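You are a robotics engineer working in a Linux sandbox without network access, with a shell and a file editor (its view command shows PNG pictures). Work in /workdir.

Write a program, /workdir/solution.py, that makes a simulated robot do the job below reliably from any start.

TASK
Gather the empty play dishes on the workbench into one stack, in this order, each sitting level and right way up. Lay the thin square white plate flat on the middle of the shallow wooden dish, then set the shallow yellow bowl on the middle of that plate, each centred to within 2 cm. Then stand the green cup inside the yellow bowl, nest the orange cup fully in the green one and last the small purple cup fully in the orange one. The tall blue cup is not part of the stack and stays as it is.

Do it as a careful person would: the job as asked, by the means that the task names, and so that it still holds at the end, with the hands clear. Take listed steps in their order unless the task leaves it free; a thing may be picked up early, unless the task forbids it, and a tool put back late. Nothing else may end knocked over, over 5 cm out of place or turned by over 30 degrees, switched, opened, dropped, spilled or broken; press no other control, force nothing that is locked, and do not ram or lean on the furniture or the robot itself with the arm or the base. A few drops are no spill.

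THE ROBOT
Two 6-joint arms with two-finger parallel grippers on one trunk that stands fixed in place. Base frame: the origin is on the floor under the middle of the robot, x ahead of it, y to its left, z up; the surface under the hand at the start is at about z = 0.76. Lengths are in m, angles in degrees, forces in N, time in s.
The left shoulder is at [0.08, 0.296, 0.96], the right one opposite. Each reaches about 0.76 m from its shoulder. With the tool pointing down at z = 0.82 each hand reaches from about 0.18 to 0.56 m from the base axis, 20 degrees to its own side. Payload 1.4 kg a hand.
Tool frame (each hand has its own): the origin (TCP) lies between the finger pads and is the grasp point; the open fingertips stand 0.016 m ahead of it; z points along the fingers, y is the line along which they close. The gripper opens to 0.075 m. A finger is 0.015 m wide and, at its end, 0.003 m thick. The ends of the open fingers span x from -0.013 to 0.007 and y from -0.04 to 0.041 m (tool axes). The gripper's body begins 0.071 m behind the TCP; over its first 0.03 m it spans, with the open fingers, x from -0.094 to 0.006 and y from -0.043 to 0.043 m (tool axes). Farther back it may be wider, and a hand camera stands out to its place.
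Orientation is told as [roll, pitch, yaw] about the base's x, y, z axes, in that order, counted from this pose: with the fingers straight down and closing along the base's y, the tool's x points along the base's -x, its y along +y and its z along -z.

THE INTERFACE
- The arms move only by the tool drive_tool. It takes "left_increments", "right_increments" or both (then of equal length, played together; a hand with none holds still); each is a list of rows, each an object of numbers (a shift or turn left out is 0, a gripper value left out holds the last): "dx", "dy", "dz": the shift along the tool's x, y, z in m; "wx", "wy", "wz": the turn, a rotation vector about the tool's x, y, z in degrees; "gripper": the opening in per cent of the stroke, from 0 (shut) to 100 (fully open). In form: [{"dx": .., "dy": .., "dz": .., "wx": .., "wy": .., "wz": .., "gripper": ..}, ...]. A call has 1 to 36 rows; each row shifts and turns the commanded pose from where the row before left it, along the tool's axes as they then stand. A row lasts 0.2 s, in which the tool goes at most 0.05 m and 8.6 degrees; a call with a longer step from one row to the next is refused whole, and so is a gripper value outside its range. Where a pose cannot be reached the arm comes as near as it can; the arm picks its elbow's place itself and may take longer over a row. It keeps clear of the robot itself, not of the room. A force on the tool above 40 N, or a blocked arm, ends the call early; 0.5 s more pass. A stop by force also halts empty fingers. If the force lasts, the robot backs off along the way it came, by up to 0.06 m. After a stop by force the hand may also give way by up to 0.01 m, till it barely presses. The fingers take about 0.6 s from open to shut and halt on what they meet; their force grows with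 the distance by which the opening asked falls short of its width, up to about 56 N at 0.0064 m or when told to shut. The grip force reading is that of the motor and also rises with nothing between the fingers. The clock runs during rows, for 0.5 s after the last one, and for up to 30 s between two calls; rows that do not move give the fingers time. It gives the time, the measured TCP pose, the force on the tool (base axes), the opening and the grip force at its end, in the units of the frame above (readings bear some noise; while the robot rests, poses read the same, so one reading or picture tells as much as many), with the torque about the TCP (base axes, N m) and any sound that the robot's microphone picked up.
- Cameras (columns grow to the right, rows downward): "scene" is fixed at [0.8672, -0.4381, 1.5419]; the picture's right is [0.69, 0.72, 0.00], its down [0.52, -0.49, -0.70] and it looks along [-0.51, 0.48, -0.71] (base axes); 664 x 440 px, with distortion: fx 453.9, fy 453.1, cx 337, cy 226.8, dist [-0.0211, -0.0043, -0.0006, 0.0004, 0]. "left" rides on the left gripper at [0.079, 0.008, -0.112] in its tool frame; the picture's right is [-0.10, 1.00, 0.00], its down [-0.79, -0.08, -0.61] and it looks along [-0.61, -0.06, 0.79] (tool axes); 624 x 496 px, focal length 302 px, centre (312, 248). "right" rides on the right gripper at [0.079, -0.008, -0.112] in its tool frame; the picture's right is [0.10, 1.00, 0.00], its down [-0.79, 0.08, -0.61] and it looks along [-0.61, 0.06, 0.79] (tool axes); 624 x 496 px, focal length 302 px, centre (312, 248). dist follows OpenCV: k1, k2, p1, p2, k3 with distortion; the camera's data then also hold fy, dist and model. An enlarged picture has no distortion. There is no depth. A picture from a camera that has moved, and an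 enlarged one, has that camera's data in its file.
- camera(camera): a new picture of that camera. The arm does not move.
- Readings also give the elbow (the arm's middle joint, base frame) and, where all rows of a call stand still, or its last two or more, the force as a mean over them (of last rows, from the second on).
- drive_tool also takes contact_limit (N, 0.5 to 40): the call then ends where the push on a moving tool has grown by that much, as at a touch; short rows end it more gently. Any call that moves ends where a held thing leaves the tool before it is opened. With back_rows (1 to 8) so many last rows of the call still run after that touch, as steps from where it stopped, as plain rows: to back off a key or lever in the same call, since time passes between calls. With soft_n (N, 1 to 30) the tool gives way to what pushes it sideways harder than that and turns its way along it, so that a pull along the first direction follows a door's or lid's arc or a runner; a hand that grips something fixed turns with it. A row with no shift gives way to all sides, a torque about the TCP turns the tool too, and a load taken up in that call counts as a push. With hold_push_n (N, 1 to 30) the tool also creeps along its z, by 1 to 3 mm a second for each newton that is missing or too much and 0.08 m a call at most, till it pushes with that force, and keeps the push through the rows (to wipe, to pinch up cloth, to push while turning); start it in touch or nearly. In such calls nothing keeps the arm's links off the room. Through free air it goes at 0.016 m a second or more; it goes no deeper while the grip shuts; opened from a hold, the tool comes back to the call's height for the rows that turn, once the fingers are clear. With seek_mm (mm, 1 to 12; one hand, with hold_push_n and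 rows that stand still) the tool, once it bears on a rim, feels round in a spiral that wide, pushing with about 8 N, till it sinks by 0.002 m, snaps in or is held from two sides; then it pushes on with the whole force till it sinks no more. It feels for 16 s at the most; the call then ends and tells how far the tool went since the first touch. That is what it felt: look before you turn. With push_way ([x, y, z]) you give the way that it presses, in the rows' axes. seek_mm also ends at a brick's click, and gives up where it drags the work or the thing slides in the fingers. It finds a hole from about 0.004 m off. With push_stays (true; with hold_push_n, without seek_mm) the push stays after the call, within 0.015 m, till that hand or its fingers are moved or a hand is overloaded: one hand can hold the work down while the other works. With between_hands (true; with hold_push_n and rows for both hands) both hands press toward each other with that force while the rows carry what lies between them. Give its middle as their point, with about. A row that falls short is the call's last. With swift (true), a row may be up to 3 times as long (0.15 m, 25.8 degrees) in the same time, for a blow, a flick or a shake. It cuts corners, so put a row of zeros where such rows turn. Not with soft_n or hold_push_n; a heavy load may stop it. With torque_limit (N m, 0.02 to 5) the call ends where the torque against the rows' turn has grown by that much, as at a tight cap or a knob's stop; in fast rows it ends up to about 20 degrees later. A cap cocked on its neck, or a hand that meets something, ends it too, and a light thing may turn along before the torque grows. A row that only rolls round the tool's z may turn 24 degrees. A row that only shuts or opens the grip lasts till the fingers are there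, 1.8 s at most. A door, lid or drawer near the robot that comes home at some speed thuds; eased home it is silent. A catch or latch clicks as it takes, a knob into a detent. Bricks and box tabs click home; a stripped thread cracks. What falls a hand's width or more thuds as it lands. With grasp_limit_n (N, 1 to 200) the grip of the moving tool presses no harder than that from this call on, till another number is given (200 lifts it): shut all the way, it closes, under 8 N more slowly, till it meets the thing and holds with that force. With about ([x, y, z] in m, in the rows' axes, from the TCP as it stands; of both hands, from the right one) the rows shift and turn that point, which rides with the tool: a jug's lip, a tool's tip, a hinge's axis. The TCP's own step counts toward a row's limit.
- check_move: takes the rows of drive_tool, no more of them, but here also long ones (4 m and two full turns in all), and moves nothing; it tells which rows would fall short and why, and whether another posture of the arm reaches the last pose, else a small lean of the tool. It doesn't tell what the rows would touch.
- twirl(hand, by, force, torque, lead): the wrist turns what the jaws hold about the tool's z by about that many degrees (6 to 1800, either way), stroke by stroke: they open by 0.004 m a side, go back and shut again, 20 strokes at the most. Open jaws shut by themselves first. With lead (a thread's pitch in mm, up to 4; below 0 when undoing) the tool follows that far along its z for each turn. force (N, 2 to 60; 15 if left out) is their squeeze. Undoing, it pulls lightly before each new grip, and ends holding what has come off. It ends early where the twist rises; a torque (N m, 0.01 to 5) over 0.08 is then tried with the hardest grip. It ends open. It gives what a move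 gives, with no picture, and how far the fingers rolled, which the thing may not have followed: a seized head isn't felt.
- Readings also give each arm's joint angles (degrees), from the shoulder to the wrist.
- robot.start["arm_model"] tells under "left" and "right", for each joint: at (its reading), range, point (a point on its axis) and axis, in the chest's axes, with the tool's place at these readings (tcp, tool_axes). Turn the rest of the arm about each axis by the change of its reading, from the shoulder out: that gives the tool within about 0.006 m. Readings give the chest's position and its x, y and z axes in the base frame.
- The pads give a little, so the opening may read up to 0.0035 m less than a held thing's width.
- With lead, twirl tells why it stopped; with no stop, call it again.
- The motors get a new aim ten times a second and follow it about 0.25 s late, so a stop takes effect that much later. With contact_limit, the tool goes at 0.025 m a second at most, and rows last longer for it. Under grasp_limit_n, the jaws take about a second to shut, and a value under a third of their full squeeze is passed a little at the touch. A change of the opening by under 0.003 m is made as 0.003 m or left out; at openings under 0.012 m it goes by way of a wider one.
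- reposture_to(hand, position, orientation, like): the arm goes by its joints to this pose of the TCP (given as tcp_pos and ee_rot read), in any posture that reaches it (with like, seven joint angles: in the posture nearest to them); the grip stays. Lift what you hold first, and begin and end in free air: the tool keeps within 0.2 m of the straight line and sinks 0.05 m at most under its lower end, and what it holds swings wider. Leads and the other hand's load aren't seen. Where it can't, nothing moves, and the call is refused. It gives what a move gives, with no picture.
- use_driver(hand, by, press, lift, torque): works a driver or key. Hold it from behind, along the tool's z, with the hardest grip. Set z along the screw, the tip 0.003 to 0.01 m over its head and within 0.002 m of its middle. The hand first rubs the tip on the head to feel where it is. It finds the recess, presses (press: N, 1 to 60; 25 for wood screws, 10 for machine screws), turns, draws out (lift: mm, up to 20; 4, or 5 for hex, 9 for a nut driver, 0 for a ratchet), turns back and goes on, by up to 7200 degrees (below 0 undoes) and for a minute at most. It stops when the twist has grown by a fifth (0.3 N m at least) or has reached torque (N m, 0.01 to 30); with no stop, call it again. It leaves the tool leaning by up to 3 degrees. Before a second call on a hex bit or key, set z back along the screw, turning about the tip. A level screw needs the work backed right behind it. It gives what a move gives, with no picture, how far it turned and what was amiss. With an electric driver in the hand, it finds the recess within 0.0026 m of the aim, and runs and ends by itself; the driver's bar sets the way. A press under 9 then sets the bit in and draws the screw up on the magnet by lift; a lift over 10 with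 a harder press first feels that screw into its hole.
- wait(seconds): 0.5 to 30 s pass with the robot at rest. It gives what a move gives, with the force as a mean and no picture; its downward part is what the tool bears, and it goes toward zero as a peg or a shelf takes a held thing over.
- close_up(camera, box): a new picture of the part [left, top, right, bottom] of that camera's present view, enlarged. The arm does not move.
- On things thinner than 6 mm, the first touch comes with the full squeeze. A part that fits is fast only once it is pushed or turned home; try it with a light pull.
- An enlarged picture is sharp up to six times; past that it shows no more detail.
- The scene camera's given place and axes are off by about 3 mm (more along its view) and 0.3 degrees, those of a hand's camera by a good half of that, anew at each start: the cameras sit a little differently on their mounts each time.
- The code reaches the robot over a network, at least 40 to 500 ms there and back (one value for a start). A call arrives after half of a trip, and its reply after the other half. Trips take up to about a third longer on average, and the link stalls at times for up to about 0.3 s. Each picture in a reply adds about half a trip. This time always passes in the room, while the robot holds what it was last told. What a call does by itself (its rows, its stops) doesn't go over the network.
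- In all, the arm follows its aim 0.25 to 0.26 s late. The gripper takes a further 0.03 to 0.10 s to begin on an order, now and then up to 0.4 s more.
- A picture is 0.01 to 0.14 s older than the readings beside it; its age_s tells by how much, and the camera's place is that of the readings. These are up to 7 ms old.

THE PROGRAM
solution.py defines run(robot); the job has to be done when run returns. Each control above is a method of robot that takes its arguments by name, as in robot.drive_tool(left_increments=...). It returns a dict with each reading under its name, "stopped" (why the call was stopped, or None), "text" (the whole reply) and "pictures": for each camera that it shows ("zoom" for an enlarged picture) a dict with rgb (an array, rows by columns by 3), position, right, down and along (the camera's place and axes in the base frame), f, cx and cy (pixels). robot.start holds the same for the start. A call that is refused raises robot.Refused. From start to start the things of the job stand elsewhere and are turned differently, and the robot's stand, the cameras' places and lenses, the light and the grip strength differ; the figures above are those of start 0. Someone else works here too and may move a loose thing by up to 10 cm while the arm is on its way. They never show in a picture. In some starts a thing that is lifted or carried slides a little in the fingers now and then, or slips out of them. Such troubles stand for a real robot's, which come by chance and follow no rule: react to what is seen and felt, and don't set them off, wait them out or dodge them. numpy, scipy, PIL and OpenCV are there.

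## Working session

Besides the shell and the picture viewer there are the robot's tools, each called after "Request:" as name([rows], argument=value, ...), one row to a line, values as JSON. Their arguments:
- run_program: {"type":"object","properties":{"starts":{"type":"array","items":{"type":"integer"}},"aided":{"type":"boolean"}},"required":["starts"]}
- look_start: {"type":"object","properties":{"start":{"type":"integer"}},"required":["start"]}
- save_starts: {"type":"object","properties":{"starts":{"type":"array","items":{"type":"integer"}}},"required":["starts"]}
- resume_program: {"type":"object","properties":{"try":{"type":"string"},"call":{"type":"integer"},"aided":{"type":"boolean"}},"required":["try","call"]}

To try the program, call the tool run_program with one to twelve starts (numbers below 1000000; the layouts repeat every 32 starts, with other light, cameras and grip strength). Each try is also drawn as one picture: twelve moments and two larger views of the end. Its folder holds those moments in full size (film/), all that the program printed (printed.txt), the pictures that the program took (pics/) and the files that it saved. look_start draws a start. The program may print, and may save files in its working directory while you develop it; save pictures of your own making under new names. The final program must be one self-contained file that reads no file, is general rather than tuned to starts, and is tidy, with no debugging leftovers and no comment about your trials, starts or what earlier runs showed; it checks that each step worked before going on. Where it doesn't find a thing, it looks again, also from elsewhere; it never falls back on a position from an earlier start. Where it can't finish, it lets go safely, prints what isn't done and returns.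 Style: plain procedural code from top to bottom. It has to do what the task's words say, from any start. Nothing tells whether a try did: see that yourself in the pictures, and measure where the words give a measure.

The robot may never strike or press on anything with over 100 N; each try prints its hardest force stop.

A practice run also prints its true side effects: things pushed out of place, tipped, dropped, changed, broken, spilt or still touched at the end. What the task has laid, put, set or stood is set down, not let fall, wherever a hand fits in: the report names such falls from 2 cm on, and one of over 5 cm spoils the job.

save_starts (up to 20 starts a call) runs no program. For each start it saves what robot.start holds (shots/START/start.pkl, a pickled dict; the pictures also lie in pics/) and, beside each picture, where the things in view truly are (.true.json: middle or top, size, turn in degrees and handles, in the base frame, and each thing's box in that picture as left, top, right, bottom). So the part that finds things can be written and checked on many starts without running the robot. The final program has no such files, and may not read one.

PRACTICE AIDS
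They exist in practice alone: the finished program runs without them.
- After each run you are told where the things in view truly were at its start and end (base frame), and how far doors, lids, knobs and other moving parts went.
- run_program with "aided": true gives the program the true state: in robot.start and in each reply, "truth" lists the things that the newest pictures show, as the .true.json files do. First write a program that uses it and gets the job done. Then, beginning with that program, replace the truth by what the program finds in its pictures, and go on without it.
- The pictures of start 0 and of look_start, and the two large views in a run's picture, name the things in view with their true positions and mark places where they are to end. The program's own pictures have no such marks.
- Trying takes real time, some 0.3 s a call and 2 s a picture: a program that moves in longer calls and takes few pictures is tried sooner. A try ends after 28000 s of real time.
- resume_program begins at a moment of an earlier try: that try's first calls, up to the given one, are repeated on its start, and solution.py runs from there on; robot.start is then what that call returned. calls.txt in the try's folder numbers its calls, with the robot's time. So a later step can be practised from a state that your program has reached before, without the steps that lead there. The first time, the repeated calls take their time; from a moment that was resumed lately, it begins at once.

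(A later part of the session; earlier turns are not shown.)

```bash
cd /workdir; cat dev/p3_arm.py dev/p4_look.py
```

```text
# ---------------------------------------------------------------- the arms

def joints_for(hand, p, R):
    """Joint angles for one or many tool poses; the arm comes out straight where it is too short."""
    x, z = R[..., 0], R[..., 2]
    wrist = p - HAND_OFFSET * x - HAND * z - SHOULDERS[hand]
    swing = np.arctan2(wrist[..., 1], wrist[..., 0])
    out = np.stack([np.cos(swing), np.sin(swing), 0 * swing], -1)
    pitch = np.arctan2(-(z * out).sum(-1), -z[..., 2]) + np.pi
    far = (wrist * out).sum(-1) - SHOULDER - WRIST * np.sin(pitch)
    high = wrist[..., 2] - WRIST * np.cos(pitch)
    cosine = (far ** 2 + high ** 2 - UPPER_ARM ** 2 - FOREARM ** 2) / (2 * UPPER_ARM * FOREARM)
    bend = np.arccos(np.clip(cosine, -1, np.cos(np.radians(LOWEST[2] - ELBOW_OFFSET))))
    lift = np.arctan2(far, high) - np.arctan2(FOREARM * np.sin(bend), UPPER_ARM + FOREARM * np.cos(bend))
    elbow = bend + np.radians(ELBOW_OFFSET)
    sway = np.arcsin(np.clip((z * np.cross(UP, out)).sum(-1), -1, 1))
    unrolled = np.cos(pitch)[..., None] * out - np.sin(pitch)[..., None] * UP
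    roll = np.arctan2((np.cross(unrolled, x) * z).sum(-1), (unrolled * x).sum(-1))
    return np.degrees(np.stack([swing, lift, elbow, pitch - lift - elbow, sway, roll], -1))


def arm_at(hand, joints):
    """The tool's pose at these joint angles, and the places of shoulder, elbow and the two wrist joints."""
    swing, lift, elbow, flex, sway, roll = np.moveaxis(np.radians(joints)[..., None], -2, 0)
    out = np.concatenate([np.cos(swing), np.sin(swing), 0 * swing], -1)

    def way(angle):
        return np.sin(angle) * out + np.cos(angle) * UP

    pitch = lift + elbow + flex
    links = np.cumsum([SHOULDERS[hand] + SHOULDER * out, UPPER_ARM * way(lift),
                       FOREARM * way(lift + elbow - np.radians(ELBOW_OFFSET)), WRIST * way(pitch)], 0)
    z = np.cos(sway) * way(pitch) + np.sin(sway) * np.cross(UP, out)
    x = np.cos(roll) * way(pitch + np.pi / 2) + np.sin(roll) * np.cross(z, way(pitch + np.pi / 2))
    return (links[3] + HAND_OFFSET * x + HAND * z, np.stack([x, np.cross(z, x), z], -1)), links


def arm_balls(hand, p, R, opening):
    """Centres and radii of balls that fill the fingers, the hand with its camera and the forearm."""
    finger = [(0.001, 0.0015, 0.011, 0.006), (-0.002, 0.0025, 0.0, 0.009), (-0.008, 0.004, -0.015, 0.014),
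              (-0.004, 0.008, -0.035, 0.012), (-0.028, 0.008, -0.035, 0.012), (-0.005, 0.011, -0.058, 0.014),
              (-0.035, 0.011, -0.058, 0.014), (-0.06, 0.011, -0.06, 0.014), (-0.082, 0.011, -0.068, 0.014)]
    balls = [(x, side * (opening / 2 + y), z, r) for side in (1, -1) for x, y, z, r in finger]
    balls += [(x, y, -0.09, 0.021) for x in (-0.075, -0.044, -0.013) for y in (-0.027, 0.027)]
    balls += [(-0.044, 0, -0.125, 0.036), (-0.044, 0, -0.166, 0.045),
              (0.01, 0, -0.125, 0.015), (0.045, 0, -0.125, 0.015), (0.085, 0, -0.12, 0.025)]
    balls = np.array(balls)
    _, elbow, wrist, _ = arm_at(hand, joints_for(hand, p, R))[1]
    forearm = [wrist + t * (elbow - wrist) for t in (0, 0.2, 0.4, 0.6, 0.8, 1)]
    centres = [p[..., None, :] + np.einsum("...ij,nj->...ni", R, balls[:, :3]), np.stack(forearm, -2)]
    return np.concatenate(centres, -2), np.r_[balls[:, 3], [0.045] * len(forearm)]


def arm_shape(hand, pose, opening):
    """Centres and radii of balls that cover a whole arm, the fingers' first."""
    centres, radii = arm_balls(hand, *pose, opening)
    shoulder, elbow, wrist, _ = arm_at(hand, joints_for(hand, *pose))[1]
    return np.vstack([centres, np.linspace(shoulder, elbow, 6), wrist]), np.r_[radii, [0.045] * 6, 0.065]


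def screened(job, hand, pose, points):
    """How many of these points an arm at this pose would hide from the scene camera."""
    centres, radii = arm_shape(hand, pose, 0.0)
    rays, offsets = unit(job.eye - points)[:, None], centres[None] - points[:, None]
    close = np.linalg.norm(np.cross(offsets, rays), axis=2) < radii + 0.005
    return (close & ((offsets * rays).sum(2) > 0)).any(1).sum()


def gaps(job, centres, radii, ignore=()):
    """The least distance of these balls from the bench, the robot's stand, the box and the pieces."""
    solids = [(kind in ROUND, pose, corners(kind).max(0)) for kind, pose in job.things.items() if kind not in ignore]
    solids += [(False, upright(0.03, 0, BENCH), np.array([0.11, 0.445, 0.085]))]
    solids += [(True, upright(x, y, BENCH), np.array([0.05, 0.05, 0.23])) for x, y, _ in SHOULDERS.values()]
    solids += [(False, *job.box)] if job.box else []
    nearest = centres[..., 2] - BENCH + 0.005
    for is_round, (p, R), size in solids:
        local = (centres - p) @ R
        if is_round:
            aside = np.maximum(np.linalg.norm(local[..., :2], axis=-1) - size[0], 0)
        else:
            aside = np.linalg.norm(np.maximum(abs(local[..., :2]) - size[:2], 0), axis=-1)
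        nearest = np.minimum(nearest, np.hypot(aside, np.maximum(abs(local[..., 2] - size[2] / 2) - size[2] / 2, 0)))
    return (nearest - radii).min(-1)


def leeway(job, hand, pose):
    """How far each joint is from its stops at a tool pose: 0 at a stop, 1 or more at ease."""
    joints = joints_for(hand, *as_read(job, hand, pose))
    return np.minimum(joints - LOWEST, HIGHEST - joints) / [20, 20, 60, 24, 20, 25]


def effort(job, hand, pose, opening, ignore=()):
    """How awkward tool poses are: 0 for easy ones, 1000 or more for those that won't do.
    Ways of holding the hand that were already tried on the present piece count against them."""
    room = leeway(job, hand, pose)
    gap = gaps(job, *arm_balls(hand, *pose, opening), ignore)
    strain = (np.clip(1 - room, 0, 1) ** 2 * [3, 3, 11, 6, 4, 3]).sum(-1) + 4 * np.clip(1 - gap / 0.035, 0, 1) ** 2
    strain += sum(np.exp(5 * ((pose[1] * R).sum((-1, -2)) - 3)) for R in job.tried[job.kind])
    return strain + 1000 * ((room < 0.12).any(-1) | (gap < 0.006))


def read_pose(job, hand):
    turned = Rotation.from_euler("xyz", job.now[hand + "_ee_rot"], degrees=True)
    return np.array(job.now[hand + "_tcp_pos"], float), turned.as_matrix() @ DOWN


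def tool(job, hand):
    """The tool's pose: its reading, corrected by the error that the cameras last showed."""
    (p, R), (shift, lean) = read_pose(job, hand), job.error[hand]
    return p + shift, lean @ R


def as_read(job, hand, pose):
    """What the readings show when the tool truly is at this pose."""
    shift, lean = job.error[hand]
    return pose[0] - shift, lean.T @ pose[1]


def correct(job, hand, true_pose):
    p, R = read_pose(job, hand)
    job.error[hand] = true_pose[0] - p, true_pose[1] @ R.T


def send(job, hand, rows, **options):
    job.active = hand
    try:
        reply = job.robot.drive_tool(**{hand + "_increments": rows}, **options)
    except job.robot.Refused as refusal:
        raise Trouble(f"a move of the {hand} arm was refused: {refusal}") from refusal
    job.now.update(reply)
    if reply["stopped"]:
        raise Trouble(f"the {hand} arm was stopped: {reply['stopped']}")


def drive(job, hand, poses, step, opening=None):
    """Move the tool through the poses in straight lines, by at most step in a row.  Friction leaves
    each joint behind its aim, so the aims lead the way by that much."""
    p, R = read_pose(job, hand)
    resting = joints_for(hand, p, R)
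    aims = [resting + job.lead[hand]]
    for pose in poses:
        goal, facing = as_read(job, hand, pose)
        twist = rotvec_of(R.T @ facing)
        count = int(max(np.linalg.norm(goal - p) / step, np.linalg.norm(twist) / min(5 * step, 0.1))) + 1
        for t in np.arange(1, count + 1) / count:
            joints = joints_for(hand, p + t * (goal - p), R @ turn(t * twist))
            moving = abs(joints - resting) > 0.1
            job.lead[hand] = np.where(moving, FRICTION * np.sign(joints - resting), job.lead[hand])
            resting = np.where(moving, joints, resting)
            aims.append(joints + job.lead[hand])
        p, R = goal, facing
    way = list(zip(*arm_at(hand, np.array(aims))[0]))
    rows = []
    for before, after in zip(way, way[1:]):
        move, turned = compose(inverse(before), after)
        values = np.r_[move, np.degrees(rotvec_of(turned))].tolist()
        rows.append(dict(zip(("dx", "dy", "dz", "wx", "wy", "wz"), values)))
    if opening is not None:
        rows[0]["gripper"] = 100 * opening / STROKE
    for first in range(0, len(rows), 35):
        last = min(first + 35, len(rows))
        send(job, hand, rows[first:last] + [{"dx": 0.0}])
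        if np.linalg.norm(read_pose(job, hand)[0] - way[last][0]) > 0.04:
            raise Trouble(f"the {hand} arm cannot follow its way")


def reach(job, hand, pose, step=0.008, within=0.0015):
    """Go straight to a pose and make up for what the soft joints leave short."""
    if leeway(job, hand, pose).min() < 0.04:
        raise Trouble(f"the {hand} arm would come to its limits")
    for _ in range(5):
        p, R = tool(job, hand)
        if np.linalg.norm(p - pose[0]) < within and degrees_between(R, pose[1]) < 1.5:
            return
        drive(job, hand, [pose], step)
    if np.linalg.norm(tool(job, hand)[0] - pose[0]) > max(0.006, within):
        raise Trouble(f"the {hand} arm falls short of its aim")


def touch_down(job, hand):
    """Sink until the soft arm, held up by what it carries, lags by more than friction accounts for."""
    height = tool(job, hand)[0][2]
    for _ in range(8):
        drive(job, hand, [shifted(tool(job, hand), -0.005 * UP)], 0.003)
        height -= 0.005
        pose = tool(job, hand)
        lag = pose[0][2] - height
        if lag > 0.0075:
            job.lead[hand] = job.lead[hand] + joints_for(hand, *shifted(pose, -lag * UP)) - joints_for(hand, *pose)
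            return
    raise Trouble(f"the {hand} hand feels nothing under its load")


def grip(job, hand, *openings, force=200):
    rows = [{"gripper": 100 * opening / STROKE} for opening in openings]
    send(job, hand, rows + [{"dx": 0.0}], grasp_limit_n=force)


def travel(job, hand, goal, opening=None):
    """Go to a pose along an even change of the joints, high enough to clear everything.
    A vessel in the hand stays level on the way."""
    shift, lean = job.error[hand]
    ends = read_pose(job, hand), as_read(job, hand, goal)
    first, last = (np.clip(joints_for(hand, *pose), LOWEST + 2, HIGHEST - 2) for pose in ends)
    count = int(max(abs(last - first).max() / 4, np.linalg.norm(ends[1][0] - ends[0][0]) / 0.015)) + 2
    p, R = arm_at(hand, np.linspace(first, last, count))[0]
    held = job.held if job.held is not None and job.held.hand == hand else None
    if held and held.kind != "plate":
        R = np.array([levelling(S @ held.pose[1][:, 2], lean.T @ UP) @ S for S in R])
    width = max(job.now[hand + "_opening"], opening or 0)
    clearance = 0.025 if held else 0.045
    ways = []
    for height in np.arange(p[:, 2].min(), 1.05, 0.01).tolist() or [0]:
        joints = joints_for(hand, np.c_[p[:, :2], np.maximum(p[:, 2], height)], R)
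        places, facings = arm_at(hand, np.clip(joints, LOWEST + 2, HIGHEST - 2))[0]
        way = places + shift, lean @ facings
        gap = gaps(job, *arm_balls(hand, *way, width))
        if held:
            load = way[0][:, None] + np.einsum("kij,nj->kni", way[1], placed(held.pose, corners(held.kind)))
            gap = np.minimum(gap, gaps(job, load, 0.0))
        ways.append((min(gap.min(), clearance), -height, way))
        if gap.min() >= clearance:
            break
    way = max(ways, key=lambda way: way[:2])[2]
    drive(job, hand, list(zip(*way)) + [goal], 0.018 if held else 0.025, opening)


def park(job, hand):
    """Take an empty hand up and round to its own side, until the scene camera sees the bench past it."""
    side = np.sign(SHOULDERS[hand][1])
    poses = [arm_at(hand, np.array([side * swing, 0, 85, 70, 0, 0]))[0] for swing in (45, 60, 75, 90, 105)]
    pose = min(poses, key=lambda pose: screened(job, hand, pose, WORKPLACE))
    if np.linalg.norm(tool(job, hand)[0] - pose[0]) > 0.04:
        travel(job, hand, pose)


def stand_by(job):
    """Swing the loaded hand to a place over the bench from which it does not hide the stack."""
    held, hand = job.held, job.held.hand
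    joints = joints_for(hand, *shifted(held.taken, 0.06 * UP))
    stack = job.things["dish"][0] + np.vstack([radius * ring(12) for radius in (0.03, 0.07, 0.12)])
    places = []
    for swing in range(-70, 71, 10):
        pose = arm_at(hand, joints + [swing, 0, 0, 0, 0, 0])[0]
        load = compose(pose, held.pose)
        cost = screened(job, hand, pose, stack) + effort(job, hand, pose, 0.0) + abs(swing) / 30
        cost += 100 * (gaps(job, placed(load, corners(held.kind)), 0.0) < 0.025)
        places.append((cost + 100 * (swing != 0) * (load[0][0] < 0.35 or abs(load[0][1]) > 0.45), pose))
    travel(job, hand, min(places, key=lambda place: place[0])[1])


def make_room(job, hand):
    for other in SHOULDERS:
        if other != hand:
            park(job, other)


# ---------------------------------------------------------------- looking

def cover(view, points, margin):
    """Mark what lies behind the hull of these points as not to be trusted."""
    if ((points - view["pos"]) @ view["axes"][2]).min() > 0.01:
        hull = cv2.convexHull(np.clip(project(view, points), -5000, 5000).astype(np.int32))
        cv2.fillConvexPoly(view["free"], hull, 0)
        cv2.polylines(view["free"], [hull], True, 0, 2 * margin)


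def cover_hand(job, view, hand, margin):
    pose = tool(job, hand)
    half = job.now[hand + "_opening"] / 2
    for side in (1, -1):
        cuts = [[(x, side * (half + y), z) for x in (low, high) for y in (0, thick)] for z, low, high, thick in FINGER]
        for near, far in zip(cuts, cuts[1:]):
            cover(view, placed(pose, np.array(near + far)), margin)
    body = [(x, y, z) for x in (-0.094, 0.007) for y in (-0.05, 0.05) for z in (-0.071, -0.1)]
    cover(view, placed(pose, np.array(body)), margin)


def hand_view(job, hand):
    """A new picture of a hand's camera."""
    job.now.update(job.robot.camera(camera=hand))
    picture = job.now["pictures"][hand]
    job.gain[hand] = colour_gain(picture, job.gain[hand])
    view = make_view(picture, job.gain[hand])
    shift, lean = job.error[hand]
    p = read_pose(job, hand)[0]
    view["pos"] = p + shift + lean @ (view["pos"] - p)
    view["axes"] = view["axes"] @ lean.T
    cover_hand(job, view, hand, 6)
    return view


def scene_view(job, around=None):
    """A new picture of the scene camera, enlarged around a place if one is given."""
    if around is None:
        job.now.update(job.robot.camera(camera="scene"))
        job.scene = view = make_view(job.now["pictures"]["scene"], job.gain["scene"])
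    else:
        size = np.array(job.scene["free"].shape[::-1])
        half = size / size[1] * 0.11 * job.scene["f"] / np.linalg.norm(around - job.eye)
        middle = np.clip(project(job.scene, around), half, size - half)
        job.now.update(job.robot.close_up(camera="scene", box=np.r_[middle - half, middle + half].astype(int).tolist()))
        view = make_view(job.now["pictures"]["zoom"], job.gain["scene"])
    for hand in SHOULDERS:
        cover_hand(job, view, hand, int(0.004 * view["f"]))
        centres, radii = arm_shape(hand, tool(job, hand), 0.0)
        for centre, radius in zip(centres[18:], radii[18:]):
            cover(view, centre + radius * ring(12) @ view["axes"], int(0.004 * view["f"]))
    return view


def occluders(job, kind):
    others = {other: pose for other, pose in job.things.items() if other != kind}
    if job.held is not None and job.held.kind != kind:
        others[job.held.kind] = compose(tool(job, job.held.hand), job.held.pose)
    return list(others.items())


def near(p, distance):
    return p[0] - distance, p[0] + distance, p[1] - distance, p[1] + distance


def convincing(agree, seen, least_seen=0.3):
    return seen > least_seen and agree > 0.55


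def check_hold(job, view):
    """Measure where the held vessel sits in the fingers, in which it may have slid or swung.
    A swing cannot be told from a rim that is seen edge-on while the foot is out of sight."""
    held = job.held
    hand_pose, others = tool(job, held.hand), occluders(job, held.kind)
    expected, pads = compose(hand_pose, held.pose), placed(hand_pose, 0.01 * UP)
    rim, foot = np.split(placed(expected, corners(held.kind)), 2)
    blind = unit(view["pos"] - rim.mean(0))[2] < 0.25 and hidden(view, foot, others).mean() > 0.7
    spread = 0.004, 0.004, 0.7 if blind and held.measured else 5, 10
    best = expected, 0.0, 0.0
    for swing in np.radians([0] if blind else [0, 8, -8, 16, -16, 26, -26]):
        if best[1] < 0.85:
            swung = compose((pads, turn(swing * hand_pose[1][:, 1])), shifted(expected, -pads))
            best = max(best, fit(view, held.kind, swung, spread, others), key=agreement)
    if held.measured:
        firm = fit(view, held.kind, expected, (0.0004, 0.0004, 0.3, 0.5), others)
        best = firm if firm[1] > best[1] - 0.08 else best
    pose, agree, seen = best
    if not convincing(agree, seen, 0.2):
        raise Trouble(f"the {held.kind} is not in the fingers")
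    held.pose, held.measured = compose(inverse(hand_pose), pose), True


def sight(job, hand, kind, wide):
    """Look at a standing piece with the hand's camera.  How it seems shifted and tilted tells
    how far the hand is from its reading."""
    view = hand_view(job, hand)
    if job.held is not None:
        check_hold(job, view)
    known, others = job.things[kind], occluders(job, kind)
    spread = (0.012, 0.012, 3, 5) if wide else (0.001, 0.003, 0.5, 0.5) if kind == "plate" else (0.004, 0.003, 1.5, 5)
    group = [(kind, known)] + [(other, pose) for other, pose in job.things.items()
                               if other not in (kind, "dish") and np.linalg.norm((pose[0] - known[0])[:2]) < 0.03]
    fits = []
    for start in [known] + (search_across(view, group, others, 0.04, 3) if wide else []):
        move = compose(start, inverse(known))
        moved = [(other, compose(move, pose) if other in job.things else pose) for other, pose in others]
        fits.append(fit(view, kind, known, spread, moved, start))
    pose, agree, seen = max(fits, key=agreement)
    sure = convincing(agree, seen, 0.18 if agree > 0.75 else 0.3) if wide else agree > 0.45 and seen > 0.15
    if not sure or np.linalg.norm(pose[0] - known[0]) > 0.04:
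        raise Trouble(f"the {kind} is not where it was")
    if kind in ROUND:
        job.things[kind] = known = known[0], levelling(pose[1][:, 2], known[1][:, 2]) @ pose[1]
    correct(job, hand, compose(known, compose(inverse(pose), tool(job, hand))))


def plausible(view, kind, pose):
    """Whether a plate up in the air has the blue cup under it, and a dish is not just the edge of the box."""
    if pose[0][2] == PERCH:
        axis = pose[0] - np.linspace(0.01, 0.09, 17)[:, None] * UP
        axis = axis[~hidden(view, axis, [("plate", pose)])]
        return len(axis) < 3 or sample(colour_mask(view, "blue"), project(view, axis[None])).mean() > 0.3
    floor = project(view, placed(pose, 0.035 * ring(16))[None])
    return kind != "dish" or sample(colour_mask(view, "box"), floor).mean() < 0.5


def pick_out(job, view, kind):
    """Search a whole picture for a piece that stands level where such a piece may stand."""
    places = [(PERCH if kind == "plate" else BENCH, AREA)]
    if kind != "dish" and "dish" in job.things:
        places += [(SEATS[kind], near(job.things["dish"][0], 0.04))]
    best = 0.0, None
    for z, area in places:
        for start, score in search(view, kind, z, area, 6):
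            by_obstacle = gaps(job, np.r_[start[0][:2], BENCH + 0.08][None], 0.0, job.things) < 0.02
            if score < 0.2 or by_obstacle or not plausible(view, kind, start):
                continue
            close = scene_view(job, start[0] + 0.02 * UP) if view is job.scene else view
            pose, agree, seen = fit(close, kind, start, (0.01, 0.001, 0.3, 15), occluders(job, kind))
            if convincing(agree, seen, 0.4) and agree > best[0]:
                best = agree, upright(*pose[0][:2], z, yaw_of(pose[1]))
            if best[0] > 0.8:
                return best[1]
    return best[1]


def find(job, kind):
    """Search for a piece with the scene camera and then with the hands' cameras from several places."""
    job.things.pop(kind, None)
    pose = pick_out(job, job.scene, kind)
    for hand in SHOULDERS:
        for swing in (-40, -10, 25):
            if pose is None and job.held is None:
                make_room(job, hand)
                joints = np.array([swing * np.sign(SHOULDERS[hand][1]), 5, 82, 84, 0, 0])
                travel(job, hand, arm_at(hand, joints)[0], STROKE)
                pose = pick_out(job, hand_view(job, hand), kind)
    if pose is None:
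        raise Trouble(f"the {kind} is not found")
    job.things[kind] = pose
```

```bash
cd /workdir; cat dev/p5_steps.py
```

```text
# ---------------------------------------------------------------- the plate

def holding(job, hand):
    return job.now[hand + "_opening"] > 0.0007


def take_hold(job, hand, kind, pose):
    """Note that a hand now holds a piece, with this pose in the tool's frame."""
    if not holding(job, hand):
        raise Trouble(f"the fingers missed the {kind}")
    job.held = SimpleNamespace(kind=kind, hand=hand, pose=pose, measured=False, looks=[],
                               taken=tool(job, hand), source=job.things.pop(kind))


def scoop(side, slant, pitch):
    """Two tool poses in the plate's frame: with the lower of the open fingers under a corner, and
    clamped on that corner.  The camera's side of the hand is towards the plate's +x."""
    sideways = np.array([0.0, -side, 0.0])
    ahead = np.cos(slant) * np.array([1.0, 0, 0]) + np.sin(slant) * sideways
    flat = np.stack([np.cross(side * UP, ahead), side * UP, ahead], 1)
    corner = -unit(np.array([1.0, 0, 0]) + sideways)
    pitched = turn(pitch * np.cross(UP, ahead)) @ flat
    under = 0.044 * corner - 0.012 * UP + pitched @ [-0.001, side * STROKE / 2, -TIP]
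    clamped = 0.0425 * corner + PLATE_THICK / 2 * UP + flat @ [-0.001, 0, -TIP]
    return (under, pitched), (clamped, flat)


def before_corner(plate, under, back, up=0.0):
    """The scooping pose, drawn back and raised."""
    pose = compose(plate, under)
    return shifted(pose, up * UP - back * unit(pose[1][:, 2] * [1, 1, 0]))


def lay_poses(seat, quarter, slope, hold):
    """Tool poses for laying the plate on a seat: its far edge stands; the loosened fingers follow it
    a little; its near edge sinks on the open lower finger (two poses); that finger is drawn out; the
    hand is clear."""
    # Resting on one finger, the plate slides ahead and slews as it sinks; it starts short and askew by that much.
    side = np.sign(inverse(hold)[0][1])
    flat = seat[1] @ turn((quarter * np.pi / 2 + side * np.radians(9)) * UP)
    R = flat @ turn([0, slope, 0])
    ahead = flat[:, 0]
    edge = seat[0] + (PLATE_HALF - 0.022) * ahead
    stood = compose((edge - PLATE_HALF * R[:, 0], R), inverse(hold))
    deeper = shifted(stood, 0.006 * ahead - 0.003 * UP)
    opened = shifted(deeper, -LAY_OPENING / 2 * R[:, 2])
    start = placed(opened, np.array([0.001, 0, TIP]))[2] - edge[2]
    sunk = []
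    for drop in np.array([0.5, 1]) * (start - 0.016):
        height = 2 * PLATE_HALF * np.sin(slope) + opened[0][2] - stood[0][2] - drop
        run = np.sqrt(4 * PLATE_HALF ** 2 - height ** 2) - 2 * PLATE_HALF * np.cos(slope)
        sunk.append(shifted(deeper, (LAY_OPENING / 2 * np.sin(slope) + 0.003 - run) * ahead - drop * UP))
    drawn = shifted(sunk[1], -0.03 * ahead + 0.002 * UP)
    return stood, deeper, *sunk, drawn, shifted(drawn, -0.005 * ahead + 0.05 * UP)


def plan_lay(job, hand, hold, seat):
    """The easiest way to lay the plate that the scene camera can watch: cost, quarter turn and slope."""
    plans = []
    for quarter in range(4):
        for slope in np.radians([40, 47, 54, 61]):
            poses = lay_poses(seat, quarter, slope, hold)
            cost = 2 * effort(job, hand, tuple(map(np.array, zip(*poses))), LAY_OPENING, ("dish", "plate")).mean()
            plate = compose(poses[0], hold)
            blocked = screened(job, hand, poses[0], placed(plate, corners("plate")[:4] * [0.9, 0.9, 1]))
            facing = unit(job.eye - plate[0]) @ plate[1][:, 2]
            cost += 0.6 * blocked ** 2 + 6 * np.clip(1 - facing / 0.5, 0, 1.2) ** 2
            plans.append((cost + 4 * (slope - np.radians(47)) ** 2, quarter, slope))
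    return min(plans)


def plan_scoop(job):
    """The easiest way to take the plate: cost, hand, quarter turn of the plate's frame, and the scoop."""
    plans = []
    p, R = job.things["plate"]
    for hand in SHOULDERS:
        for side in (1, -1):
            for slant in np.radians([30, 45, 60]):
                later = plan_lay(job, hand, inverse(scoop(side, slant, 0)[1]), seat_of(job, "plate"))[0]
                for pitch in np.radians([6, 10, 14, 17]):
                    under, clamped = scoop(side, slant, pitch)
                    for quarter in range(4):
                        plate = p, R @ turn(quarter * np.pi / 2 * UP)
                        poses = before_corner(plate, under, 0.05, 0.09), before_corner(plate, under, 0.0)
                        cost = sum(effort(job, hand, pose, STROKE, ("plate", "blue")) for pose in poses)
                        cost += later + 16 * pitch ** 2 + 10 * (pitch > 0.25) + 8 * (slant - np.pi / 4) ** 2
                        plans.append((cost, hand, quarter, (under, clamped)))
    return min(plans, key=lambda plan: plan[0])


def take_plate(job):
    cost, hand, quarter, (under, clamped) = plan_scoop(job)
    if cost >= 400:
        raise Trouble("no hand can both take and lay the plate")
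    job.things["plate"] = compose(job.things["plate"], upright(0, 0, 0, quarter * np.pi / 2))
    make_room(job, hand)
    travel(job, hand, before_corner(job.things["plate"], under, 0.05, 0.09), STROKE)
    sight(job, hand, "plate", wide=True)
    plate = job.things["plate"]
    job.refuge = hand, before_corner(plate, under, 0.05)
    for back in (0.05, 0.03):
        reach(job, hand, before_corner(plate, under, back), within=0.004)
        sight(job, hand, "plate", wide=False)
    reach(job, hand, before_corner(plate, under, 0.014), 0.005, within=0.004)
    reach(job, hand, before_corner(plate, under, 0.0), 0.005, within=0.0025)
    sight(job, hand, "plate", wide=False)
    grip(job, hand, 0.068, 0.06, 0.052, 0.044, 0.036, 0.028, 0.02, 0.012, 0.0, 0.0)
    take_hold(job, hand, "plate", inverse(clamped))
    job.refuge = None
    drive(job, hand, [shifted(tool(job, hand), 0.035 * UP)], 0.008)


def watch_plate(job, rise):
    """Measure the held plate and the dish in one enlarged scene picture."""
    hand, hold = job.held.hand, job.held.pose
    expected = compose(tool(job, hand), hold)
    view = scene_view(job, (expected[0] + job.things["dish"][0]) / 2)
    others = occluders(job, "plate")
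    starts = search_across(view, [("plate", expected)], others, 0.035, 1)
    pose, agree, seen = best_fit(view, "plate", expected, (0.008, rise, 3, 6), others, starts)
    if not convincing(agree, seen):
        raise Trouble("the plate is not seen in the fingers")
    correct(job, hand, compose(pose, inverse(hold)))
    pose, agree, seen = fit(view, "dish", job.things["dish"], (0.002, 0.0005, 0.2, 1), occluders(job, "dish"))
    if seen > 0.3 and not convincing(agree, seen):
        raise Trouble("the dish is not where it was")


def let_plate_down(job, poses):
    hand = job.held.hand
    _, deeper, midway, lowered, drawn, away = poses
    for force in (12, 2):
        grip(job, hand, 0.0, force=force)
    job.held = None
    grip(job, hand, 0.008, 0.014, force=2)
    job.refuge = hand, away
    drive(job, hand, [deeper], 0.004)
    grip(job, hand, 0.022, 0.03, 0.04, LAY_OPENING)
    drive(job, hand, [midway, shifted(lowered, 0.003 * UP)], 0.004)
    reach(job, hand, lowered, 0.004, within=0.003)
    drive(job, hand, [drawn], 0.004)
    drive(job, hand, [away], 0.015)
    job.refuge = None


def lay_plate(job):
    hand, seat = job.held.hand, seat_of(job, "plate")
    cost, quarter, slope = plan_lay(job, hand, job.held.pose, seat)
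    if cost >= 300:
        raise Trouble("the dish is out of reach")
    poses = lay_poses(seat, quarter, slope, job.held.pose)
    stood = poses[0]
    travel(job, hand, shifted(stood, 0.04 * UP))
    job.refuge = hand, tool(job, hand)
    watch_plate(job, 0.003)
    reach(job, hand, shifted(stood, 0.016 * UP), within=0.002)
    watch_plate(job, 0.002)
    reach(job, hand, shifted(stood, 0.007 * UP), 0.005, within=0.002)
    touch_down(job, hand)
    lowest = placed(compose(tool(job, hand), job.held.pose), corners("plate"))[:, 2].min()
    correct(job, hand, shifted(tool(job, hand), (SEATS["plate"] - 0.002 - lowest) * UP))
    drive(job, hand, [shifted(stood, 0.008 * UP)], 0.005)
    watch_plate(job, 0.001)
    reach(job, hand, shifted(stood, 0.005 * UP), 0.005, within=0.002)
    drive(job, hand, [shifted(stood, -0.002 * UP)], 0.003)
    job.things["plate"] = seat
    let_plate_down(job, poses)


# ---------------------------------------------------------------- the bowl and the cups

def pinch(kind, side, pitch):
    """The tool's pose in a vessel's frame with one finger on each face of its wall."""
    rim, _, height = ROUND[kind]
    flare = np.radians(20 if kind == "bowl" else 4)
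    depth = 0.012 if kind in NESTED else 0.018
    wall = np.array([np.sin(flare), 0, np.cos(flare)])
    y = side * np.array([np.cos(flare), 0, -np.sin(flare)])
    along = np.cross(wall, y)
    z = -wall * np.cos(pitch) - along * np.sin(pitch)
    ahead = TIP * np.cos(pitch) + max(0.007 * np.sin(pitch), -0.005 * np.sin(pitch))
    p = np.array([rim - 0.002, 0, height]) + 0.003 * along - (depth - ahead) * wall
    return p, np.stack([np.cross(y, z), y, z], 1)


def all_round(pose, grasp):
    """The tool's poses for a grasp taken at every angle round a vessel."""
    turns = pose[1] @ turn(np.radians(np.arange(0, 360, 8))[:, None] * UP)
    return pose[0] + turns @ grasp[0], turns @ grasp[1]


def looking_pose(pose):
    return shifted(pose, -0.075 * pose[1][..., 2])


def take_effort(job, hand, poses, ignore):
    stages = (poses, shifted(poses, 0.05 * UP), looking_pose(poses))
    return sum(effort(job, hand, stage, PINCH_OPENING, ignore) for stage in stages) / 2


def put_effort(job, hand, kind, poses):
    stages = (shifted(poses, 0.005 * UP), shifted(poses, entry_height(kind) * UP))
    ignore = ORDER[:ORDER.index(kind) + 1]
    return sum(effort(job, hand, stage, PINCH_OPENING, ignore) for stage in stages) * 0.75


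def top_of(kind):
    return SEATS[kind] + corners(kind)[:, 2].max()


def entry_height(kind):
    """How far over its seat a vessel is clear of the stack under it."""
    top = max(top_of(lower) for lower in ORDER[:ORDER.index(kind)])
    return top - SEATS[kind] + (0.022 if kind == "bowl" else 0.014)


def support_of(kind):
    return ORDER[ORDER.index(kind) - 1]


def seat_of(job, kind):
    """A piece's pose when it sits in the middle of the one under it."""
    support = support_of(kind)
    return compose(job.things[support], upright(0, 0, SEATS[kind] - SEATS[support]))


def plan_pinch(job, kind, source, target):
    """The easiest way to move a vessel from one pose to another: cost, hand and the tool's pose."""
    plans = []
    ignore = ORDER if on_dish(job, source) else [kind]
    for hand in SHOULDERS:
        for side in (1, -1):
            for pitch in np.radians([-12, 0, 10, 20, 28, 36, 44, 52]):
                grasp = pinch(kind, side, pitch)
                poses = all_round(source, grasp)
                taking = take_effort(job, hand, poses, ignore)
                putting = put_effort(job, hand, kind, all_round(target, grasp))
                i = taking.argmin()
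                cost = taking[i] + min(putting.min(), 2 * RELAY) + 4 * pitch ** 2
                plans.append((cost, hand, (poses[0][i], poses[1][i])))
    return min(plans, key=lambda plan: plan[0])


def pinch_vessel(job, kind, force=200):
    cost, hand, pose = plan_pinch(job, kind, job.things[kind], seat_of(job, kind))
    if cost >= 400:
        raise Trouble(f"no hand can take the {kind}")
    make_room(job, hand)
    travel(job, hand, looking_pose(pose), PINCH_OPENING)
    job.refuge = hand, shifted(pose, 0.04 * UP)
    sight(job, hand, kind, wide=True)
    reach(job, hand, shifted(pose, 0.028 * UP), 0.015, within=0.003)
    sight(job, hand, kind, wide=False)
    reach(job, hand, pose, within=0.002)
    sight(job, hand, kind, wide=False)
    reach(job, hand, pose)
    grip(job, hand, 0.02, 0.012, 0.0, 0.0, force=force)
    take_hold(job, hand, kind, compose(inverse(tool(job, hand)), job.things[kind]))


def take_vessel(job, kind):
    """Pinch a vessel and lift it.  A nested cup that pulls the one under it along is left where it is."""
    pinch_vessel(job, kind)
    held, hand = job.held, job.held.hand
    drive(job, hand, [shifted(held.taken, 0.025 * UP)], 0.008)
    if kind in NESTED and on_dish(job, held.source):
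        try:
            sight(job, hand, support_of(kind), wide=False)
        except Trouble:
            drive(job, hand, [held.taken], 0.005)
            let_go(job, held.source)
            raise
    job.refuge = None
    check_hold(job, hand_view(job, hand))


def over(job, seat, facing, height):
    """The tool's pose, turned about like facing, that has the held vessel this high over a seat.
    It is held level, so that it comes down on the high side of a seat that leans."""
    p, R = job.held.pose
    facing = levelling(facing @ R[:, 2]) @ facing
    lean = seat[1][:, 2] * [1, 1, 0] * min(height + 0.015, 0.055)
    return seat[0] + lean + height * UP - facing @ p, facing


def look_past_load(job, hover, height):
    """A tool pose near one that hovers this high over the stack, with a free view of the stack's top."""
    held, support = job.held, support_of(job.held.kind)
    back = hover[1][:, 2] / hover[1][2, 2] * [1, 1, 0]
    across = unit(hover[1][:, 1] * [1, 1, 0])
    rim = placed(job.things[support], np.split(corners(support), 2)[0])
    looks = []
    for aside in (0.085, -0.085, 0.06, -0.06):
        for up in (0.0, 0.03, 0.06):
            pose = shifted(hover, (height + up / 2) * back + aside * across + up * UP)
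            load = compose(pose, held.pose)
            others = [(kind, at) for kind, at in job.things.items() if kind != support] + [(held.kind, load)]
            cost = effort(job, held.hand, pose, 0.0) + 8 * np.linalg.norm(pose[0] - tool(job, held.hand)[0])
            cost += 6 * hidden({"pos": placed(pose, CAMERA)}, rim, others).mean() ** 2 - 60 * abs(aside) + 25 * up
            gap = gaps(job, placed(load, corners(held.kind)), 0.0, ["dish"] + stacked(job))
            cost += 20 * np.clip(1 - gap / 0.03, 0, 1)
            looks.append((cost + 2 * sum(np.linalg.norm(pose[0] - p) < 0.02 for p in held.looks), pose))
    pose = min(looks, key=lambda look: look[0])[1]
    held.looks.append(pose[0])
    return pose


def plan_put(job, seat):
    """The tool's rotation that holds the vessel in the hand on a seat with the least effort."""
    poses = all_round(seat, inverse(job.held.pose))
    costs = put_effort(job, job.held.hand, job.held.kind, poses)
    if costs.min() >= 400:
        raise Trouble("the stack is out of reach")
    return poses[1][costs.argmin()]


def strained(job):
    """Whether stacking the held vessel is a strain, and another grasp would do better."""
    kind, hand = job.held.kind, job.held.hand
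    seat = seat_of(job, kind)
    cost = put_effort(job, hand, kind, all_round(seat, inverse(job.held.pose))).min()
    return cost > RELAY * (1 + len(job.tried[kind]) // 2) and cost > plan_pinch(job, kind, MIDDLE, seat)[0] + 1


def set_down(job):
    """Feel for the height at which the held vessel stands.  The soft wrist slips aside as it bears,
    so the hand rises again and comes down lightly to that height."""
    hand = job.held.hand
    p, R = tool(job, hand)
    touch_down(job, hand)
    standing = np.r_[p[:2], tool(job, hand)[0][2]], R
    drive(job, hand, [shifted(standing, 0.009 * UP)], 0.004)
    reach(job, hand, shifted(standing, 0.006 * UP), 0.003, within=0.002)
    drive(job, hand, [standing], 0.003)


def ease_into_bowl(job, seat, facing):
    """Bring the held green cup level and to just short of the bowl's wall; pressed into it, it would wedge askew."""
    for height in (0.004, 0.001):
        sight(job, job.held.hand, "bowl", wide=False)
        reach(job, job.held.hand, over(job, seat, facing, height), 0.003, within=0.0012)


def enter_cup(job, seat, facing):
    """Take the held cup's foot past the rim under it in short steps, each aimed anew."""
    kind, hand = job.held.kind, job.held.hand
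    for depth in (0.0, 0.004, 0.009):
        goal = over(job, seat, facing, top_of(support_of(kind)) - SEATS[kind] - depth)
        drive(job, hand, [goal], 0.003)
    if tool(job, hand)[0][2] - goal[0][2] > 0.006:
        raise Trouble(f"the {kind} is caught on the rim")
    sight(job, hand, support_of(kind), wide=False)


def sink_into_cup(job, seat, facing):
    """Lower the held cup until the finger tips are just over the rim under them, and let go.  The outer
    finger has no room between the two walls, and lifting again might pull the other cup along."""
    kind, hand = job.held.kind, job.held.hand
    tips = placed(over(job, seat, facing, 0), np.array([[0.007, 0, TIP], [-0.005, 0, TIP]]))
    lowest = top_of(support_of(kind)) - SEATS[kind] + 0.003 - ((tips - seat[0]) @ seat[1][:, 2]).min()
    goal = over(job, seat, facing, lowest)
    try:
        for height in (0.015, 0.005):
            drive(job, hand, [over(job, seat, facing, lowest + height)], 0.004)
        for _ in range(4):
            if not -0.0015 < tool(job, hand)[0][2] - goal[0][2] < 0.0025:
                drive(job, hand, [goal], 0.003)
    finally:
        let_go(job, seat)


def stack_vessel(job):
    """Put the held vessel on the stack, or set it aside for a better grasp."""
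    kind, hand = job.held.kind, job.held.hand
    support, seat, entry = support_of(kind), seat_of(job, kind), entry_height(kind)
    if strained(job):
        return set_aside(job)
    facing = plan_put(job, seat)
    travel(job, hand, look_past_load(job, over(job, seat, facing, entry + 0.005), min(entry + 0.02, 0.06)))
    sight(job, hand, "green" if kind in NESTED else support, wide=True)
    if strained(job):
        return set_aside(job)
    if leeway(job, hand, over(job, seat, facing, entry)).min() < 0.15:
        facing = plan_put(job, seat)
    travel(job, hand, over(job, seat, facing, entry))
    job.refuge = hand, tool(job, hand)
    sight(job, hand, support, wide=False)
    reach(job, hand, over(job, seat, facing, entry - 0.006))
    sight(job, hand, support, wide=False)
    reach(job, hand, over(job, seat, facing, 0.009 if kind == "green" else entry - 0.012), within=0.002)
    if kind in NESTED:
        enter_cup(job, seat, facing)
        return sink_into_cup(job, seat, facing)
    if kind == "green":
        ease_into_bowl(job, seat, facing)
    else:
        set_down(job)
    return let_go(job, seat)


def swivelled(job, pose, rim):
    """The green cup's pose when its foot rests in the bowl and the middle of its rim is at this place."""
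    axis = unit(rim - placed(seat_of(job, "green"), SWIVEL * UP))
    return rim - ROUND["green"][2] * axis, levelling(pose[1][:, 2], axis) @ pose[1]


def straighten_cups(job):
    """Pinch the walls of the cups in the bowl together and set them level, without taking them out.
    The bowl slides along with them, to the middle of the plate."""
    middle = seat_of(job, "bowl")[0], job.things["bowl"][1]
    seat = shifted(middle, (SEATS["green"] - SEATS["bowl"]) * UP)
    pinch_vessel(job, "green", force=25)
    held, hand = job.held, job.held.hand
    try:
        sight(job, hand, "bowl", wide=False)
        cup = compose(tool(job, hand), held.pose)
        held.pose = compose(inverse(tool(job, hand)), swivelled(job, cup, placed(cup, ROUND["green"][2] * UP)))
        # The pinch moves the bowl, so a shift that shows sideways is no error of the hand.
        correct(job, hand, shifted(tool(job, hand), (held.taken[0] - tool(job, hand)[0]) * [1, 1, 0]))
        reach(job, hand, over(job, seat, held.taken[1], 0.004), 0.003, within=0.002)
        job.things["bowl"] = middle
        ease_into_bowl(job, seat, held.taken[1])
    finally:
        let_go(job, seat_of(job, "green"))


def let_go(job, place):
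    """Ease the squeeze, or the wall would spring from the fingers.  Then open them at once, so that
    the vessel has no time to swing in them, and lift the hand."""
    hand = job.held.hand
    job.things[job.held.kind] = place
    job.held = None
    grip(job, hand, 0.0, force=12)
    grip(job, hand, PINCH_OPENING)
    drive(job, hand, [shifted(tool(job, hand), 0.04 * UP)], 0.01)
    job.refuge = None


def bare_spots(job):
    """Places on the bench that show nothing but wood, those that both hands reach best first."""
    view = scene_view(job)
    wood = colour_mask(view, "dish")
    spots = [upright(x, y, BENCH) for x in np.arange(0.3, 0.5, 0.03) for y in np.arange(-0.4, 0.41, 0.04)]
    disc = np.vstack([radius * ring(16) for radius in (0.02, 0.045, 0.07)])
    taken = np.array([pose[0] for pose in job.things.values()] + [np.zeros(3)])
    spots = [spot for spot in spots if np.linalg.norm((taken - spot[0])[:, :2], axis=1).min() > 0.13
             and sample(wood, project(view, (spot[0] + disc)[None])).mean() > 0.9]
    return sorted(spots, key=lambda spot: np.linalg.norm(spot[0] - MIDDLE[0]))


def set_aside(job):
    """Set what a hand holds down on a bare part of the bench."""
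    kind, hand = job.held.kind, job.held.hand
    spots, plans = bare_spots(job), []
    if job.held.source[0][2] == BENCH:
        spots.append(upright(*job.held.source[0]))
    for spot in spots:
        if kind == "plate":
            cost, quarter, slope = plan_lay(job, hand, job.held.pose, spot)
            poses = lay_poses(spot, quarter, slope, job.held.pose)
        else:
            around = all_round(spot, inverse(job.held.pose))
            costs = effort(job, hand, around, PINCH_OPENING)
            cost, poses = 5 * costs.min(), [(around[0][costs.argmin()], around[1][costs.argmin()])]
        plans.append((cost, spot, poses))
        if cost < 15:
            break
    cost, spot, poses = min(plans, key=lambda plan: plan[0], default=(1000, None, None))
    if cost >= 300:
        raise Trouble(f"there is no room to set the {kind} down")
    pose = poses[0]
    travel(job, hand, shifted(pose, 0.03 * UP))
    reach(job, hand, shifted(pose, 0.014 * UP), within=0.004)
    if kind == "plate":
        touch_down(job, hand)
        correct(job, hand, shifted(tool(job, hand), (pose[0][2] - 0.002 - tool(job, hand)[0][2]) * UP))
        job.things[kind] = spot
        let_plate_down(job, poses)
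    else:
        set_down(job)
        let_go(job, spot)


def on_dish(job, pose):
    return np.linalg.norm(pose[0][:2] - job.things["dish"][0][:2]) < 0.05
```

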